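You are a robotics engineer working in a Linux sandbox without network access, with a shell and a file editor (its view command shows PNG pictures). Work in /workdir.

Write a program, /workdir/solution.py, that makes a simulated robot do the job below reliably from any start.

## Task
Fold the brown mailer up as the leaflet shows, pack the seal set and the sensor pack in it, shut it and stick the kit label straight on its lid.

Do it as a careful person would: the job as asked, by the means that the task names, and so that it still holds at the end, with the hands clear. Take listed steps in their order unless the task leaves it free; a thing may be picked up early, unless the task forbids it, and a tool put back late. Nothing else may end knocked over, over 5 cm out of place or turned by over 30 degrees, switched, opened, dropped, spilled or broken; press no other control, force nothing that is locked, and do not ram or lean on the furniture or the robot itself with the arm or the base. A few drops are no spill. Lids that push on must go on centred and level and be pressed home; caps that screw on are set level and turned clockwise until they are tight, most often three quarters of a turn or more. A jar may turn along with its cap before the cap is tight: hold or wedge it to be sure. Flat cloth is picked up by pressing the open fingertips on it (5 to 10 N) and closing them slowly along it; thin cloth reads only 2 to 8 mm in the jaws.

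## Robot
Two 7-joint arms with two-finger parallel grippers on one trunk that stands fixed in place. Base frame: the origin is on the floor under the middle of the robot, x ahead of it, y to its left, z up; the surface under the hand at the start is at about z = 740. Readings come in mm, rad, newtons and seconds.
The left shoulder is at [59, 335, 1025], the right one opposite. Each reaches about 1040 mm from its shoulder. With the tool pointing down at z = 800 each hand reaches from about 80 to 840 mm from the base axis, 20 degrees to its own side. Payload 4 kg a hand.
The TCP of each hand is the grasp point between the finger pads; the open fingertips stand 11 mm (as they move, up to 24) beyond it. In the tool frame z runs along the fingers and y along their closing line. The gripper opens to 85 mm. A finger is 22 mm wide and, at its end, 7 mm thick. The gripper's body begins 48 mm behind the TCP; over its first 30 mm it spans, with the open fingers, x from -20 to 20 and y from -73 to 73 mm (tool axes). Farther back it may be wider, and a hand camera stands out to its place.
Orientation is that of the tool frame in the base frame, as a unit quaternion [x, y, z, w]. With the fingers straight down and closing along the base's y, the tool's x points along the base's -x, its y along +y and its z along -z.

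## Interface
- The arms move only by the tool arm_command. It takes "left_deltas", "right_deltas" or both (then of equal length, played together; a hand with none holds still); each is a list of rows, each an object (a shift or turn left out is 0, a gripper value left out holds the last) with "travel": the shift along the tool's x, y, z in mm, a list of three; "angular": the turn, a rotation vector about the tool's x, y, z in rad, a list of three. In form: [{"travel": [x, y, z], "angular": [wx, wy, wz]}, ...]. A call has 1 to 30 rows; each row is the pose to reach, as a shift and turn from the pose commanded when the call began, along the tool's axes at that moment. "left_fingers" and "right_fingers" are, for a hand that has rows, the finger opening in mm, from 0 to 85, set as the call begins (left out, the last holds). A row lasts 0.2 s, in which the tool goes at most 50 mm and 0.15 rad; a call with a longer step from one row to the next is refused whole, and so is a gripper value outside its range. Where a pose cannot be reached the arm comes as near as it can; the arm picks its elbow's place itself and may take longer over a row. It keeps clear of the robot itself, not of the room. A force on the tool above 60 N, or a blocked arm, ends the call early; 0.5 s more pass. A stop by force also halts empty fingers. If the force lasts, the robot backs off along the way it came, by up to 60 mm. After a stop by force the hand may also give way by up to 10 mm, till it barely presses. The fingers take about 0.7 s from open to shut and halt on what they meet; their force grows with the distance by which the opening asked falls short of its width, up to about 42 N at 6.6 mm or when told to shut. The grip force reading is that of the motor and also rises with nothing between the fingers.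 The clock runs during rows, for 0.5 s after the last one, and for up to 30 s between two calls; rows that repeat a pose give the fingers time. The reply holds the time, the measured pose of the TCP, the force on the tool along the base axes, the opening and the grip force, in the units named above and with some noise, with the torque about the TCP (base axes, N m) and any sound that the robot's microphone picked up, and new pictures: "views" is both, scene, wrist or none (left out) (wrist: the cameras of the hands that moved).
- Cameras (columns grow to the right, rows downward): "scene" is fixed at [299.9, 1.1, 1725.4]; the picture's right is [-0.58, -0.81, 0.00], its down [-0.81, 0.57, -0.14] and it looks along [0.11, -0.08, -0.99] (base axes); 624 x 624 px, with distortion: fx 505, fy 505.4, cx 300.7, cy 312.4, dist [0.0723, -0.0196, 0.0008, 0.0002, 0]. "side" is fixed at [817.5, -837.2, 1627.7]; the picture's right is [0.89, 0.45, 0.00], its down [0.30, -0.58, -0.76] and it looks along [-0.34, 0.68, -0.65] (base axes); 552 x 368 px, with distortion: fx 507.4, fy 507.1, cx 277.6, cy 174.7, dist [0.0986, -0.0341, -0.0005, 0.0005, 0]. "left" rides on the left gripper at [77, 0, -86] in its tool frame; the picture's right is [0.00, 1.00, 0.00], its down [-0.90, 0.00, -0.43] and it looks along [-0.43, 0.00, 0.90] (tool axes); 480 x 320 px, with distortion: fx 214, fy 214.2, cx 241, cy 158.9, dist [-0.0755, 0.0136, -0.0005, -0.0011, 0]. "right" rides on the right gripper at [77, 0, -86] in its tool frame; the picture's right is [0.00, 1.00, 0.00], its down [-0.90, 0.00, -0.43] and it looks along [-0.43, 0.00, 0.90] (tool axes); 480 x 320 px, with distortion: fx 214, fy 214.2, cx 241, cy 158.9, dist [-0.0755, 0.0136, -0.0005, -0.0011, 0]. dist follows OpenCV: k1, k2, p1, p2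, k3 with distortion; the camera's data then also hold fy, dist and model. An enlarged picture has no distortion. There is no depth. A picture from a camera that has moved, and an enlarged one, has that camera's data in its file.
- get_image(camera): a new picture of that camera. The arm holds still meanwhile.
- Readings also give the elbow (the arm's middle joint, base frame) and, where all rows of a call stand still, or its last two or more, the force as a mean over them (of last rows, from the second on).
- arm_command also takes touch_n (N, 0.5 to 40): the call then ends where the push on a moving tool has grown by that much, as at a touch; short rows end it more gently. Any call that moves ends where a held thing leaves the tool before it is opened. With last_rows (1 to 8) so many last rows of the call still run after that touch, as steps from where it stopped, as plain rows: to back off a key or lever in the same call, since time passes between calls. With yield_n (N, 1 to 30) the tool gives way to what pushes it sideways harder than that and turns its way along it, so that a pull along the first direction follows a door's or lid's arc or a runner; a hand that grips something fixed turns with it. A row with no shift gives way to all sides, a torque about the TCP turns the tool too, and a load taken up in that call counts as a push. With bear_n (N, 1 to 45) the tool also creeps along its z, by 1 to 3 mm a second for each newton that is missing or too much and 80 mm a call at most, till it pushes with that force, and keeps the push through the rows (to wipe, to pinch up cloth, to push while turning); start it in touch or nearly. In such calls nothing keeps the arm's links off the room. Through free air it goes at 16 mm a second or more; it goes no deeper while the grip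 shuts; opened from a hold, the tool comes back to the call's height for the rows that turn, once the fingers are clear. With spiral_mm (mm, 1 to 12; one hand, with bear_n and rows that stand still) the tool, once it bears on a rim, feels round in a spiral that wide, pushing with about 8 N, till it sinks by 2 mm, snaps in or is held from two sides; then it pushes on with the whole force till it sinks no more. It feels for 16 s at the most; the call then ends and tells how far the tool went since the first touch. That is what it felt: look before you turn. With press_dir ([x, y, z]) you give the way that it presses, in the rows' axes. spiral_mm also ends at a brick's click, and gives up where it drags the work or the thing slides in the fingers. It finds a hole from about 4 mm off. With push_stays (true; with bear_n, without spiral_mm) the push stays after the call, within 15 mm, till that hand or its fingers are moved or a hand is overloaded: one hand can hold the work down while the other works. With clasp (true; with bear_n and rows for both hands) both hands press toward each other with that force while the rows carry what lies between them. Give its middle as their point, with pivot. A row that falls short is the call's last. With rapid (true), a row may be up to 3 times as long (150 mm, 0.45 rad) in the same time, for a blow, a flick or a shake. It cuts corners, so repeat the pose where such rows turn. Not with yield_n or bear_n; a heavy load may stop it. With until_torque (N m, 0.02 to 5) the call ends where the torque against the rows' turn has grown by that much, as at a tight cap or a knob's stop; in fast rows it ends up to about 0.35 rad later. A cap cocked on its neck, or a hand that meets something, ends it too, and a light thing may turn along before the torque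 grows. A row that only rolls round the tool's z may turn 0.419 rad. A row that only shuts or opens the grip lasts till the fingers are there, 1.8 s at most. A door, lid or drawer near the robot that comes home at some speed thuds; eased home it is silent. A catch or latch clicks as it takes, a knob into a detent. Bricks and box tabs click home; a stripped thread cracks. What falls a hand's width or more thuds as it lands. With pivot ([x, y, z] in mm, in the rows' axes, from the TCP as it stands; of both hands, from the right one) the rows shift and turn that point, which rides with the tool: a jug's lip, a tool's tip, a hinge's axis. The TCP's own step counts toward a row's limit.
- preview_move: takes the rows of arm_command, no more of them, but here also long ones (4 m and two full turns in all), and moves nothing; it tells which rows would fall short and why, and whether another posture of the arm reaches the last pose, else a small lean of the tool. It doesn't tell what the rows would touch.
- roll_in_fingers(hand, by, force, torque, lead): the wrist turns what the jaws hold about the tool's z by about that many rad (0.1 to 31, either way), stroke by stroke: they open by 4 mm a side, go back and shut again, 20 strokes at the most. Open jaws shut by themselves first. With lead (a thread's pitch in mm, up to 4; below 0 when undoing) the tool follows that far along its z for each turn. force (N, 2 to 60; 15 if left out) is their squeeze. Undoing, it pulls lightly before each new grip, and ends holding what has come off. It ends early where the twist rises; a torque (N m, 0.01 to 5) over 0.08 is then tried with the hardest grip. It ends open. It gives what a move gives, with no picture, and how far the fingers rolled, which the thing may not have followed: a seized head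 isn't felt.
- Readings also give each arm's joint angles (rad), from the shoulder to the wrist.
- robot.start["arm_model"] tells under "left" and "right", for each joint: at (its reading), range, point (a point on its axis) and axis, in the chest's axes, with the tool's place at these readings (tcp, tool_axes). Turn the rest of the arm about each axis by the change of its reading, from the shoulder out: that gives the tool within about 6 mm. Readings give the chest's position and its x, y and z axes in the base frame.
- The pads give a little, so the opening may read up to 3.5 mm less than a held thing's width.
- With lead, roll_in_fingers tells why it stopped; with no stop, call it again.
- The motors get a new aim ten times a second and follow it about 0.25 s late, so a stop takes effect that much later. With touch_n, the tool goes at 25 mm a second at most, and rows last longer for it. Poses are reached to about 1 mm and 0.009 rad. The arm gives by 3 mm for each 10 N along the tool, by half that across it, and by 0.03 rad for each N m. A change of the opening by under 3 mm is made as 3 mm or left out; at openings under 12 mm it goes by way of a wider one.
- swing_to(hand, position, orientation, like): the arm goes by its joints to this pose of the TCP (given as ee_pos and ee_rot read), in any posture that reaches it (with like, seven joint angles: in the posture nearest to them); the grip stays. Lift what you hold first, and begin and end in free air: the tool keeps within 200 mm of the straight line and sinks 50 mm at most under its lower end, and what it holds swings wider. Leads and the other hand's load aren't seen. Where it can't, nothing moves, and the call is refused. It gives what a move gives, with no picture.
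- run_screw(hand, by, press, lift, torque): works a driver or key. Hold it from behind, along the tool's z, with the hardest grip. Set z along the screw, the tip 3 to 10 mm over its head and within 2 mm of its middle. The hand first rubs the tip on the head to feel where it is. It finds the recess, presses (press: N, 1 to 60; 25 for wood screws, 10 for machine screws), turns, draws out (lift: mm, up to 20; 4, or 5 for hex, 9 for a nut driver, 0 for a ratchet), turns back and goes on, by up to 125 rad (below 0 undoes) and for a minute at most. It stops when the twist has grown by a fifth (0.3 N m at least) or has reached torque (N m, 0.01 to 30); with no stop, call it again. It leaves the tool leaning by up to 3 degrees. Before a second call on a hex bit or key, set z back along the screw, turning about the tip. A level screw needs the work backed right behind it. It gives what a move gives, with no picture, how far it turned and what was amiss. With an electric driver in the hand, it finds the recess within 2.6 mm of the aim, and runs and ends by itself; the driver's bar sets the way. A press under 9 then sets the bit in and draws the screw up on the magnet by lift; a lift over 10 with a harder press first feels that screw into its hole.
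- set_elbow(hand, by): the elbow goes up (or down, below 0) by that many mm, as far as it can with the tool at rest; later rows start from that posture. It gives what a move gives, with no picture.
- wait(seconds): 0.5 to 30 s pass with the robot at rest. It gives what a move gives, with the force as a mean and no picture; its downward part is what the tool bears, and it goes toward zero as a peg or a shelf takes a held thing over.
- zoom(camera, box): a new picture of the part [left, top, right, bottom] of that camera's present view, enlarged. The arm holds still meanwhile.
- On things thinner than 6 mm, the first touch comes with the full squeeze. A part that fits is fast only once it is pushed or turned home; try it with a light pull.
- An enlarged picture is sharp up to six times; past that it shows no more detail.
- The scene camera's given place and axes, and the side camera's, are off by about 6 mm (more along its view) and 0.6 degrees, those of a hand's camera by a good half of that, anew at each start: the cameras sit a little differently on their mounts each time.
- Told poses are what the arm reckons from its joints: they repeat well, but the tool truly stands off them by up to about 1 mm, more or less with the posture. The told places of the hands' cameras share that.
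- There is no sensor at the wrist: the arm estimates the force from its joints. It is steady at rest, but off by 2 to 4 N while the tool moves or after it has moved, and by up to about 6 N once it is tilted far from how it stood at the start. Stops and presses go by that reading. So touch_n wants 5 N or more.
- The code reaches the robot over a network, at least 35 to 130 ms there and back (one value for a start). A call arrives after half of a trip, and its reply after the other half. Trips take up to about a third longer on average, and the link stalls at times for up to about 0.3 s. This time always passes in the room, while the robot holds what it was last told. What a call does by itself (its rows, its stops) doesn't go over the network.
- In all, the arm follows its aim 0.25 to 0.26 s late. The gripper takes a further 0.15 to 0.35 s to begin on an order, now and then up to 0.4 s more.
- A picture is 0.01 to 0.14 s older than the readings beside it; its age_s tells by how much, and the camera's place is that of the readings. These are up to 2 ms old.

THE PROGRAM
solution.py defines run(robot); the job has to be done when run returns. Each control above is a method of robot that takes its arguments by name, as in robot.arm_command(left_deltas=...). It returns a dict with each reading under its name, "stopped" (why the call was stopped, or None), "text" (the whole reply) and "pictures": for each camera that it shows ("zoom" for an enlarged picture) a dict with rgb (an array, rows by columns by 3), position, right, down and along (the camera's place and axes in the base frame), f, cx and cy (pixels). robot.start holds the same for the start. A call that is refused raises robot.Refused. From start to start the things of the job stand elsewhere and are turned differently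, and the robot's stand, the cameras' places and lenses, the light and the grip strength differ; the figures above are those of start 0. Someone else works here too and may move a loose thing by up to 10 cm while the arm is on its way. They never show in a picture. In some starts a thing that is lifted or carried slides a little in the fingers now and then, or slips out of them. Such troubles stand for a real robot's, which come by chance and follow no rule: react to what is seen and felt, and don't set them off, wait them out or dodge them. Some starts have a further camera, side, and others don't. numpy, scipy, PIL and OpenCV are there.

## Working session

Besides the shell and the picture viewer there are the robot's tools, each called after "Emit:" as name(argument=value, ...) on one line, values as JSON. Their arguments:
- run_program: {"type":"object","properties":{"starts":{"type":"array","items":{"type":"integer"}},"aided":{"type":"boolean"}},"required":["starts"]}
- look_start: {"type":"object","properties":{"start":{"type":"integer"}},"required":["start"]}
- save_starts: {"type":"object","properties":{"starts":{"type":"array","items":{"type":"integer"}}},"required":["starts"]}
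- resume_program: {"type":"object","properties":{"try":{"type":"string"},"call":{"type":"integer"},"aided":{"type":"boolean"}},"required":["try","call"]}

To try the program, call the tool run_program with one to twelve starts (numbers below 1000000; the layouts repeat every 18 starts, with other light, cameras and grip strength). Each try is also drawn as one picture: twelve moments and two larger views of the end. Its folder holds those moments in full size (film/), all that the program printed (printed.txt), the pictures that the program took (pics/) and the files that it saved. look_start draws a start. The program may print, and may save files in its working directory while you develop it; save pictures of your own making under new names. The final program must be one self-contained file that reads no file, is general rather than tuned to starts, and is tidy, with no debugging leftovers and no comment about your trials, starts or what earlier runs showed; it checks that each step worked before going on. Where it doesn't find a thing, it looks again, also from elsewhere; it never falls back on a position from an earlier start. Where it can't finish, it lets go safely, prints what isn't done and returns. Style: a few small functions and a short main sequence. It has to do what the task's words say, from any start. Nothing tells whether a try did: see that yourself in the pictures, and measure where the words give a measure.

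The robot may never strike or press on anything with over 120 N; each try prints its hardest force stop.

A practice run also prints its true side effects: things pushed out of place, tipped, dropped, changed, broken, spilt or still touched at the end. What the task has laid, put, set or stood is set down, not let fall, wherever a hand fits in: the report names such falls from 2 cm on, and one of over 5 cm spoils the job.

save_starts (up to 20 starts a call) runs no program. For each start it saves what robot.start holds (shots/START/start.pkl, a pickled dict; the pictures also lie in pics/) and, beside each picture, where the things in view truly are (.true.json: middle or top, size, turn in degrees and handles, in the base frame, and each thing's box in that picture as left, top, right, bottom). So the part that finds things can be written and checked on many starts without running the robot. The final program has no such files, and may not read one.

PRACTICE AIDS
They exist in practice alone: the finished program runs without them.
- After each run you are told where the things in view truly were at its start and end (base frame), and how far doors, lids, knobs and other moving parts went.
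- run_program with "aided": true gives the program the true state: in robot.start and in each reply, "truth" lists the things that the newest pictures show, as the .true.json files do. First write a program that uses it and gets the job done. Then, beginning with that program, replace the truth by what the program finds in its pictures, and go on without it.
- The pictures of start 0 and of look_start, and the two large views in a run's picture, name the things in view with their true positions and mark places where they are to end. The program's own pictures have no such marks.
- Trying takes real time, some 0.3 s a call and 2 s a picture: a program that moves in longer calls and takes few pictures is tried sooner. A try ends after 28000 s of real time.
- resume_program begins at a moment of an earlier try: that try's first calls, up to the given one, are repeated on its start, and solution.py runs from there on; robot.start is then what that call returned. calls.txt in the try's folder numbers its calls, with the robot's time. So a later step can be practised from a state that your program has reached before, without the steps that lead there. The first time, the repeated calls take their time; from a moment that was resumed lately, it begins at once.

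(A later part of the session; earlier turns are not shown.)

View /workdir/tmp/a.png

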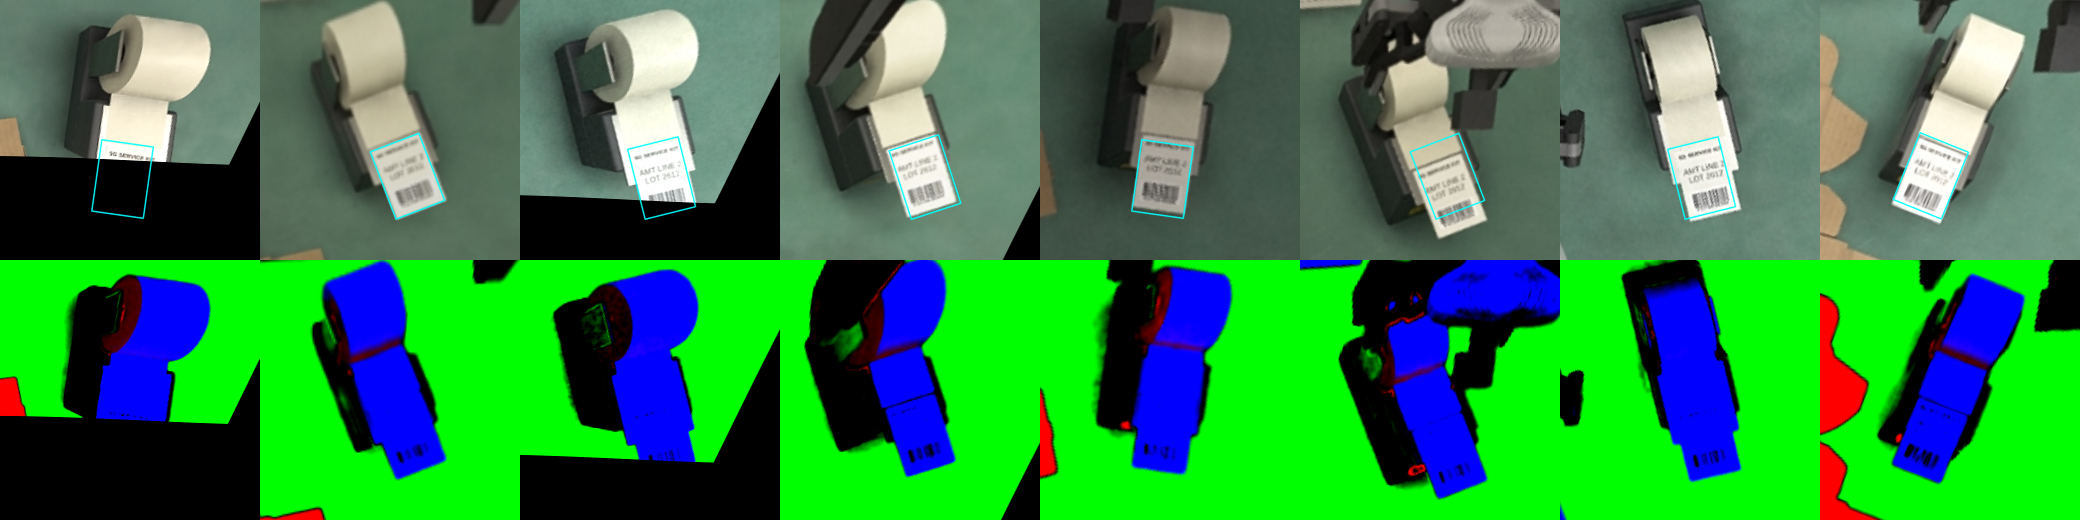

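```bash
cd /workdir; cat dev/m4.py dev/m5.py; sed -n 1,200p runs/023_start15/printed.txt | cut -c1-220 | head -60; tail -22 runs/026_start15/printed.txt | cut -c1-220
```

```text
def run(robot):
    g = Spy(robot); arms = Arms(g); box = g.true_frame(Frame(410, 14, -94)); side = LEFT; out = side * U
    arms.move({}, fingers={RIGHT: 85}); rise(arms, RIGHT, by=20); rise(arms, RIGHT, by=80)
    hold = attitude(-side, 90, 25)
    arms.move({-side: [box.pose(vec(-side * 130, -15, 120), hold), box.pose(vec(-side * 25, -15, 90), hold)], side: box.pose(vec(side * 210, -26, 60), attitude(side, 0, 14))}, fingers={-side: 0, side: 30})
    held = hold_down(arms, box, -side, vec(-side * 25, -15, 0), hold)
    now = lambda: box.shifted((arms.tip(-side) - held) @ box.axes)
    def card():
        g.snap(box, save=False, quiet=True); a, b, c = [g.angle(k) for k in ('lO', 'lT', 'lI')]
        return 57.2 * sin(a) + 6.8 * sin(a + b) + 54.5 * sin(a + b + c)
    for lean, bite, press in ((14, 12, 0), (14, 6, 0), (14, 6, 5), (6, 6, 0), (6, 6, 5), (6, 10, 5), (22, 6, 6), (14, 10, 8), (2, 6, 5), (14, 6, -5), (6, 6, -5)):
        frame = now(); tool = turn(np.cross(UP, out), lean) @ attitude(side, 0)
        at = lambda point: frame.pose(point, tool, 30, out)
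        z = lambda: frame.local(arms.tip(side, frame.axes @ out))[2]
        edge = vec(side * 206.5, -26, 7 * sin(lean) - 1); c0 = card()
        arms.move({side: [at(edge + 10 * out + 25 * UP), at(edge + 10 * out + 4 * UP)]})
        if press < 0: arms.move({side: [at(edge + 6 * out + press * UP), at(edge - (bite + 8) * out + press * UP)]}, step=3)
        else: arms.move({side: [at(edge + 7 * out), at(edge - bite * out), at(edge - bite * out - press * UP)]}, step=3)
        z0 = z(); f = frame.axes.T @ arms.read(side, 'force')
        arms.move({side: [at(edge - bite * out + 17 * UP)]}, step=5); z1, c1 = z(), card()
        arms.move({side: [arms.aim[side]] * 15}); c2 = card()
        print(f'lean {lean} bite {bite} press {press}: rest {c0:.1f} z0 {z0:.1f} F{f} finger {z1:.1f} card {c1:.1f} later {c2:.1f}')
        arms.move({side: [at(edge + 10 * out + 12 * UP), at(edge + 10 * out + 30 * UP), at(edge - 12 * out + 30 * UP), at(edge - 12 * out + 2 * UP), at(edge - 12 * out + 25 * UP)]}, step=12)

def run(robot):
    g = Spy(robot); arms = Arms(g); box = g.true_frame(Frame(410, 14, -94))
    side = LEFT
    print([k for k in robot.start if k not in ('truth',)])
    tool = attitude(side, 0, 25, -10)
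    arms.move({side: box.pose(vec(-150, -20, 130), tool)}, fingers={side: 0})
    rise(arms, RIGHT, by=150)
    arms.move({RIGHT: box.pose(vec(60, -20, 160), attitude(RIGHT, 90, 35))})
    g.snap(box, 'free', at=(-60, 0, 30), size=90)
    g.snap(box, 'side', cam='side', at=(-60, 0, 30), size=90)
    arms.move({side: box.pose(vec(-82, -10, 80), tool)})
    for z in (64, 60, 56, 52, 48):
        arms.move({side: [box.pose(vec(-82, -10, z), tool)] * 2}); g.state(arms, box, f'z{z}'); g.snap(box, save=False)
    print(arms.reply['text'][:1500].split('truth')[0])
    arms.move({side: [box.pose(vec(-82, -10, 90), tool), box.pose(vec(-170, -20, 130), tool)]})
    g.snap(box, 'free', at=(-60, 0, 30), size=90)
    g.snap(box, 'side', cam='side', at=(-60, 0, 30), size=90)
['stopped', 'text', 't', 'left_ee_pos', 'left_ee_rot', 'left_force', 'left_ft_torque', 'left_grip_width', 'left_grip_force', 'left_joint angles', 'left_elbow', 'right_ee_pos', 'right_ee_rot', 'right_force', 'right_still 
  [0 free] base[ 0.2 -0.2  1. ] dyaw0 tilt0 lid=10 lfe=89 rfe=88 lbe=90 rbe=85 lO=90 lT=70 lI=109
  [1 side] base[ 0.2 -0.2  1. ] dyaw0 tilt0 lid=10 lfe=89 rfe=88 lbe=90 rbe=85 lO=90 lT=70 lI=109
z64 #10 t=246 L[-82.9  -9.6  63.5] F[-0.4 -0.4  0.3] w0 j7=1.0 R[ 59.5 -19.7 159.7] F[-1.5  1.4 -0.8] w0 j7=-1.2
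  [1 ] base[ 1.2 -0.1  1. ] dyaw0 tilt0 F=82 B=82 lid=10 lfe=89 lbe=90 lO=90 lT=70 lI=109
z60 #12 t=247 L[-82.2  -9.3  62.8] F[-1.6 -2.7  9.7] w0 j7=1.0 R[ 59.5 -19.8 159.7] F[-1.4  1.3 -0.7] w0 j7=-1.2
  [1 ] base[1.1 0.9 1. ] dyaw0 tilt0 F=82 B=82 lid=10 lfe=90 lbe=90 lO=90 lT=71 lI=108
z56 #14 t=248 L[-81.8  -9.3  62.5] F[-1.9 -3.6 17.7] w0 j7=1.1 R[ 59.6 -19.9 159.8] F[-1.4  1.3 -0.8] w0 j7=-1.2
  [1 ] base[1.1 0.9 1. ] dyaw0 tilt0 F=82 B=82 lid=10 lfe=90 lbe=90 lO=90 lT=73 lI=106
z52 #16 t=249 L[-81.3  -9.3  62. ] F[-1.7 -4.9 27.8] w0 j7=1.1 R[ 59.6 -20.1 159.8] F[-1.4  1.3 -0.9] w0 j7=-1.2
  [1 ] base[1.1 0.9 1. ] dyaw0 tilt0 F=82 B=82 lid=10 lfe=90 lbe=90 lO=90 lT=78 lI=102
   !#18 heard: click
z48 #18 t=250 L[-81.3  -9.3  61.8] F[-2.2 -6.  38.1] w0 j7=1.1 R[ 59.6 -20.2 159.8] F[-1.5  1.4 -0.8] w0 j7=-1.2
  [1 ] base[1.1 0.9 1. ] dyaw0 tilt0 F=82 B=83 lid=10 lfe=90 lbe=90 lO=90 lT=80 lI=99
t: 250.2
left_ee_pos: [406.2, 106.9, 823.2]
left_ee_rot: [0.969, -0.063, 0.079, 0.228]
left_force: [-5.8, 2.7, 38.1]
left_ft_torque: [-0.19, 0.3, -0.14]
left_grip_width: 0.0
left_grip_force: 28.2
left_joint angles: [0.187, 0.522, -0.099, 2.258, -1.307, 0.38, 1.105]
left_elbow: [266.9, 297.0, 1390.0]
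right_ee_pos: [384.6, -57.2, 919.7]
right_ee_rot: [-0.645, 0.703, 0.203, 0.221]
right_force: [1.5, 1.4, -0.8]
right_ft_torque: [-0.03, 0.2, 0.26]
right_grip_width: 0.0
right_grip_force: 30.4
right_joint angles: [0.131, 0.337, -0.208, 2.162, -0.951, 0.613, -1.185]
right_elbow: [197.9, -317.1, 1421.8]
left joints allow a turn about the tool's z of: [4.538, -4.189]
chest position: [-0.6, -0.2, 1024.8]
chest axes: [[1.0, 0.0, 0.0006], [0.0, 1.0, 0.0001], [-0.0006, -0.0001, 1.0]]
heard: click
  [2 free] base[1.1 0.9 1. ] dyaw0 tilt0 lid=10 lfe=89 rfe=88 lbe=89 rbe=85 lO=90 lT=81 lI=98
  [3 side] base[1.1 0.9 1. ] dyaw0 tilt0 lid=10 lfe=89 rfe=88 lbe=89 rbe=85 lO=90 lT=81 lI=98
  [-1 ] base[-3.3  3.7  1. ] dyaw2 tilt0 F=90 lfe=89 rfe=90 rbe=90 lO=90 lT=81 lI=98 rO=90 rT=16 rI=138
lean #3 t=299 L[-32.9 -47.9  28.4] F[2.7 2.2 6.3] w3 j7=-1.0 R[81.  20.2 29.6] F[-2.3 -2.7  0.4] w22 j7=-0.4
  [-1 ] base[1.7 3.2 2. ] dyaw-0 tilt0 F=90 lfe=89 rfe=90 rbe=90 lO=90 lT=81 lI=98 rO=90 rT=25 rI=135
w9 #5 t=301 L[-32.7 -48.   28.4] F[2.7 2.5 6.2] w3 j7=-1.0 R[84.9 21.4 28.5] F[-0.6 -2.5  0.5] w12 j7=-0.4
  [-1 ] base[1.7 3.2 1. ] dyaw1 tilt0 F=90 lfe=89 rfe=90 rbe=90 lO=90 lT=81 lI=98 rO=90 rT=49 rI=126
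   !#7 stopped in row 2 (right hand): the held thing left the tool; the commanded pose is now the measured one
z22 #8 t=304 L[-33.4 -48.9  29. ] F[-1.7 -0.5  1.3] w3 j7=-0.9 R[85.2 22.2 21.4] F[ 2.3 -0.2 -2.2] w10 j7=-0.5
  [-1 ] base[0.8 2.1 2. ] dyaw-0 tilt0 F=90 lfe=89 rfe=90 rbe=90 lO=90 lT=81 lI=98 rO=90 rT=56 rI=122
z18 #10 t=305 L[-34.  -49.3  28.5] F[-2.1  0.1  0.6] w3 j7=-1.0 R[84.8 22.1 20.2] F[ 2.6 -1.5  3.5] w10 j7=-0.5
  [-1 ] base[-0.2  2.   2. ] dyaw-0 tilt0 F=90 lfe=89 rfe=90 rbe=90 lO=90 lT=81 lI=98 rO=90 rT=58 rI=121
z14 #12 t=306 L[-33.9 -49.3  28.5] F[-2.2  0.2  0.6] w3 j7=-1.0 R[84.9 22.5 16.7] F[ 3.3 -0.7  5.6] w9 j7=-0.5
  [-1 ] base[-0.2  2.   2. ] dyaw-0 tilt0 F=90 lfe=89 rfe=90 rbe=90 lO=90 lT=81 lI=98 rO=90 rT=60 rI=120
z10 #14 t=307 L[-33.8 -49.3  28.5] F[-2.3  0.   0.5] w3 j7=-1.0 R[85.  22.5 13.2] F[ 3.2 -0.1  7.3] w9 j7=-0.5
  [-1 ] base[0.8 2.1 2. ] dyaw-0 tilt0 F=90 lfe=89 rfe=90 rbe=90 lO=90 lT=81 lI=98 rO=90 rT=60 rI=120
z6 #16 t=308 L[-33.7 -49.4  28.6] F[-2.3  0.2  0.7] w3 j7=-1.0 R[85.2 22.4 12. ] F[ 4.2 -0.9 15. ] w9 j7=-0.5
  [-1 ] base[0.8 2.1 2. ] dyaw-0 tilt0 F=90 lfe=89 rfe=90 rbe=90 lO=90 lT=81 lI=98 rO=90 rT=64 rI=116
   !#18 heard: click
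z2 #18 t=309 L[-33.7 -49.4  28.8] F[-2.  -0.1  0.9] w3 j7=-1.0 R[84.9 22.3 10. ] F[ 4.3 -1.4 21.5] w9 j7=-0.5
  [-1 ] base[0.8 2.1 2. ] dyaw-0 tilt0 F=90 lfe=89 rfe=90 rbe=90 lO=90 lT=81 lI=98 rO=90 rT=80 rI=100
  [0 pressed] base[0.8 2.1 2. ] dyaw-0 tilt0 F=90 lfe=89 rfe=90 rbe=90 lO=90 lT=81 lI=98 rO=90 rT=80 rI=100
  [1 free] base[1.8 2.2 2. ] dyaw-0 tilt0 F=90 B=89 lid=11 lfe=89 lbe=89 lO=90 lT=81 lI=98 rT=79
```

```bash
cd /workdir; cut -c1-200 runs/016_start15/printed.txt | head -50; cut -c1-200 runs/018_start15/printed.txt | head -50
```

```text
drag #6 t=26 L[-70.9  49.2   3.1] F[-1.  -4.5 10.1] w0 j7=-0.1 R[72.1 71.4  3.1] F[ 3.  -1.5 13.3] w0 j7=-0.1
drag #7 t=28 L[-86.3  -3.8   3.4] F[-0.5  0.5  8.7] w0 j7=-0.1 R[52.6 41.4  3.1] F[ 1.8  5.8 12.7] w0 j7=-0.0
  [-1 ] base[26. 54.  1.] dyaw-10 tilt0 
drag #10 t=32 L[-100.1  -60.     3.6] F[-0.1  2.7  9.7] w0 j7=-0.1 R[31.7  5.1  3.3] F[ 2.3  7.  13.9] w0 j7=-0.0
  [-1 ] base[ 6. 22.  1.] dyaw-5 tilt0 
408.42321342166855 15.863180611552561 -94.96002205883441 # 14
hold #18 t=42 L[ 4.7 23.9  4.3] F[-7.  -7.7 28.9] w0 j7=0.0 R[ 70.6 -99.4 108.4] F[ 0.7  0.1 -0.5] w0 j7=-2.3
edge #20 t=46 L[ 6.3 29.1  4.3] F[-3.5 -2.  28.6] w0 j7=0.0 R[ 26.3 -86.3   4.7] F[  0.3 -12.6   4.6] w32 j7=-2.5
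felt -5.945149386814393
lift #21 t=50 L[ 6.7 32.4  3.9] F[-2.6  2.8 29.3] w0 j7=0.0 R[ 27.7 -67.2  41.6] F[  5.  -17.9   9.7] w32 j7=-2.4
  [-1 lift] base[2.4 9.9 1. ] dyaw1 tilt0 F=41
  [-1 free] base[2.4 9.9 1. ] dyaw1 tilt0 F=16
170 #26 t=59 L[ 6.  34.   3.8] F[-2.5  3.6 28.8] w0 j7=0.0 R[51.1 -5.4 21.3] F[  4.2 -14.4  32.4] w0 j7=-2.4
  [-1 ] base[0.6 2.4 1. ] dyaw2 tilt0 F=154 lfe=-49 rfe=-49
  [0 free] base[ 0.4 -4.2  2. ] dyaw2 tilt0 F=81 lfe=-35 rfe=-35
# 30
hold #35 t=71 L[-164.3   -0.2    5.6] F[-0.9 -2.8 30.8] w79 j7=-0.8 R[ 41.   99.9 113.9] F[ 0.5  1.6 -0.9] w60 j7=-1.9
edge #37 t=75 L[-165.    -0.2    5.6] F[-1.2 -3.2 32. ] w79 j7=-0.8 R[-16.8 226.5   3.3] F[0.4 9.4 2.2] w62 j7=-2.0
felt -0.8673875872119652
lift #38 t=81 L[-165.    -0.5    5.5] F[-1.4 -3.6 30.5] w79 j7=-0.8 R[-19.4  21.4 201.8] F[ 1.   1.1 -0.9] w60 j7=-2.1
  [0 lift] base[-0.6 -1.6  3. ] dyaw-1 tilt0 F=81 lid=4 lfe=-35 rfe=-35
  [0 free] base[-0.6 -1.6  3. ] dyaw-1 tilt0 F=81 lid=4 lfe=-35 rfe=-35
edge #44 t=90 L[-164.9   -0.2    5.5] F[-1.9 -3.8 30. ] w79 j7=-0.8 R[-17.6 225.9   3.6] F[1.9 7.1 1.2] w60 j7=-2.0
felt -1.9958774814311937
lift #45 t=95 L[-165.1   -0.3    5.2] F[-1.9 -3.8 30. ] w79 j7=-0.8 R[-20.   20.3 202.6] F[-0.3  3.1 -1.1] w60 j7=-2.1
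  [0 lift] base[-0.5 -2.2  2. ] dyaw-1 tilt0 F=81 B=73 lid=22 tuck=5 lfe=-35
  [0 free] base[-0.5 -2.2  2. ] dyaw-1 tilt0 F=81 B=26 lid=8 lfe=-35
  [1 free] base[-0.4 -1.9  2. ] dyaw-1 tilt0 F=81 B=26 lid=8 lfe=-35
back 153 #5 t=112 L[-165.     2.7    5.2] F[-1.8 -4.4 29.9] w79 j7=-0.8 R[-20.    8.3  36.6] F[ 3.1 11.2 12.8] w0 j7=-2.0
  [-1 back] base[ 0.1 -0.7  1. ] dyaw-1 tilt0 F=80 B=142 lid=19 lfe=-35 lbe=-8
back 168 #7 t=113 L[-165.     2.7    5.2] F[-1.9 -4.2 29.6] w79 j7=-0.8 R[-20.1   4.9  31.8] F[ 5.3 11.7 27.8] w0 j7=-2.0
  [-1 back] base[ 0.1 -0.7  1. ] dyaw-1 tilt0 F=79 B=148 lid=9 lfe=-35 lbe=-23 rbe=-23
back 312 #9 t=114 L[-165.     2.7    5.2] F[-1.9 -4.2 29.5] w79 j7=-0.8 R[-20.3   2.5  27.8] F[ 6.7  9.3 36.9] w0 j7=-1.9
  [0 back] base[ 0.1 -0.7  1. ] dyaw-1 tilt0 F=79 B=153 lfe=-35 lbe=-35 rbe=-35
  [1 free] base[ 0.1 -0.7  2. ] dyaw-1 tilt0 F=79 B=86 lid=10 lfe=-35 lbe=-20
# 13
ear #16 t=129 L[-165.3   -0.     5.1] F[-1.6 -4.  30. ] w79 j7=-0.8 R[60.8 38.4 13.4] F[-1.   0.5  1.1] w0 j7=1.0
  [1 ear] base[-0.  1.  2.] dyaw0 tilt0 B=72 lfe=-35 rfe=-35 lbe=-20 rbe=167
  [1 free] base[-0.  1.  2.] dyaw0 tilt0 lfe=-35 lbe=-20 rbe=85
ear #22 t=138 L[-165.3   -0.6    5. ] F[-1.1 -4.3 29.9] w79 j7=-0.8 R[ 60.7 -37.4  13.9] F[-3.8  4.2  1.2] w0 j7=0.5
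  [1 ear] base[-0.1  1.   3. ] dyaw0 tilt0 F=76 lfe=-35 rfe=172 lbe=-20 rbe=85
  [1 free] base[-0.1  1.   2. ] dyaw0 tilt0 lfe=-35 rfe=88 lbe=-20 rbe=85
  [2 end] base[-0.1  1.   2. ] dyaw0 tilt0 lfe=-35 rfe=88 lbe=-20 rbe=85
   !#31 stopped in row 3 (left hand): the held thing left the tool; the commanded pose is now the measured one
# 32
ear #34 t=158 L[-60.2 -37.9  14.1] F[-0.1  0.6 -0.1] w0 j7=0.7 R[172.5  -0.1   4.2] F[ 1.  -1.7 30.4] w79 j7=-1.3
  [2 ear] base[-0.2  2.3  2. ] dyaw-0 tilt0 F=67 lfe=172 rfe=88 lbe=-20 rbe=85
  [2 free] base[-0.2  2.3  2. ] dyaw-0 tilt0 lfe=87 rfe=88 rbe=85
ear #40 t=167 L[-59.7  37.7  13.9] F[-0.5 -4.3 -0.8] w0 j7=1.2 R[172.6  -0.8   4.4] F[ 0.6 -1.4 30.2] w79 j7=-1.3
  [2 ear] base[ 0.1 -0.7  2. ] dyaw0 tilt0 B=71 lfe=87 rfe=88 lbe=168 rbe=85
  [2 free] base[ 0.1 -0.7  2. ] dyaw0 tilt0 lfe=79 rfe=88 lbe=86 rbe=85
  [3 end] base[ 0.1 -0.7  2. ] dyaw0 tilt0 lfe=79 rfe=88 lbe=86 rbe=85
# 44
  [3 push] base[ 0.1 -0.7  2. ] dyaw0 tilt0 B=89 lid=10 lfe=79 rfe=88 lbe=86 rbe=85
  [4 free] base[ 0.1 -0.7  2. ] dyaw0 tilt0 B=87 lid=10 rfe=88 lbe=86 rbe=85
```

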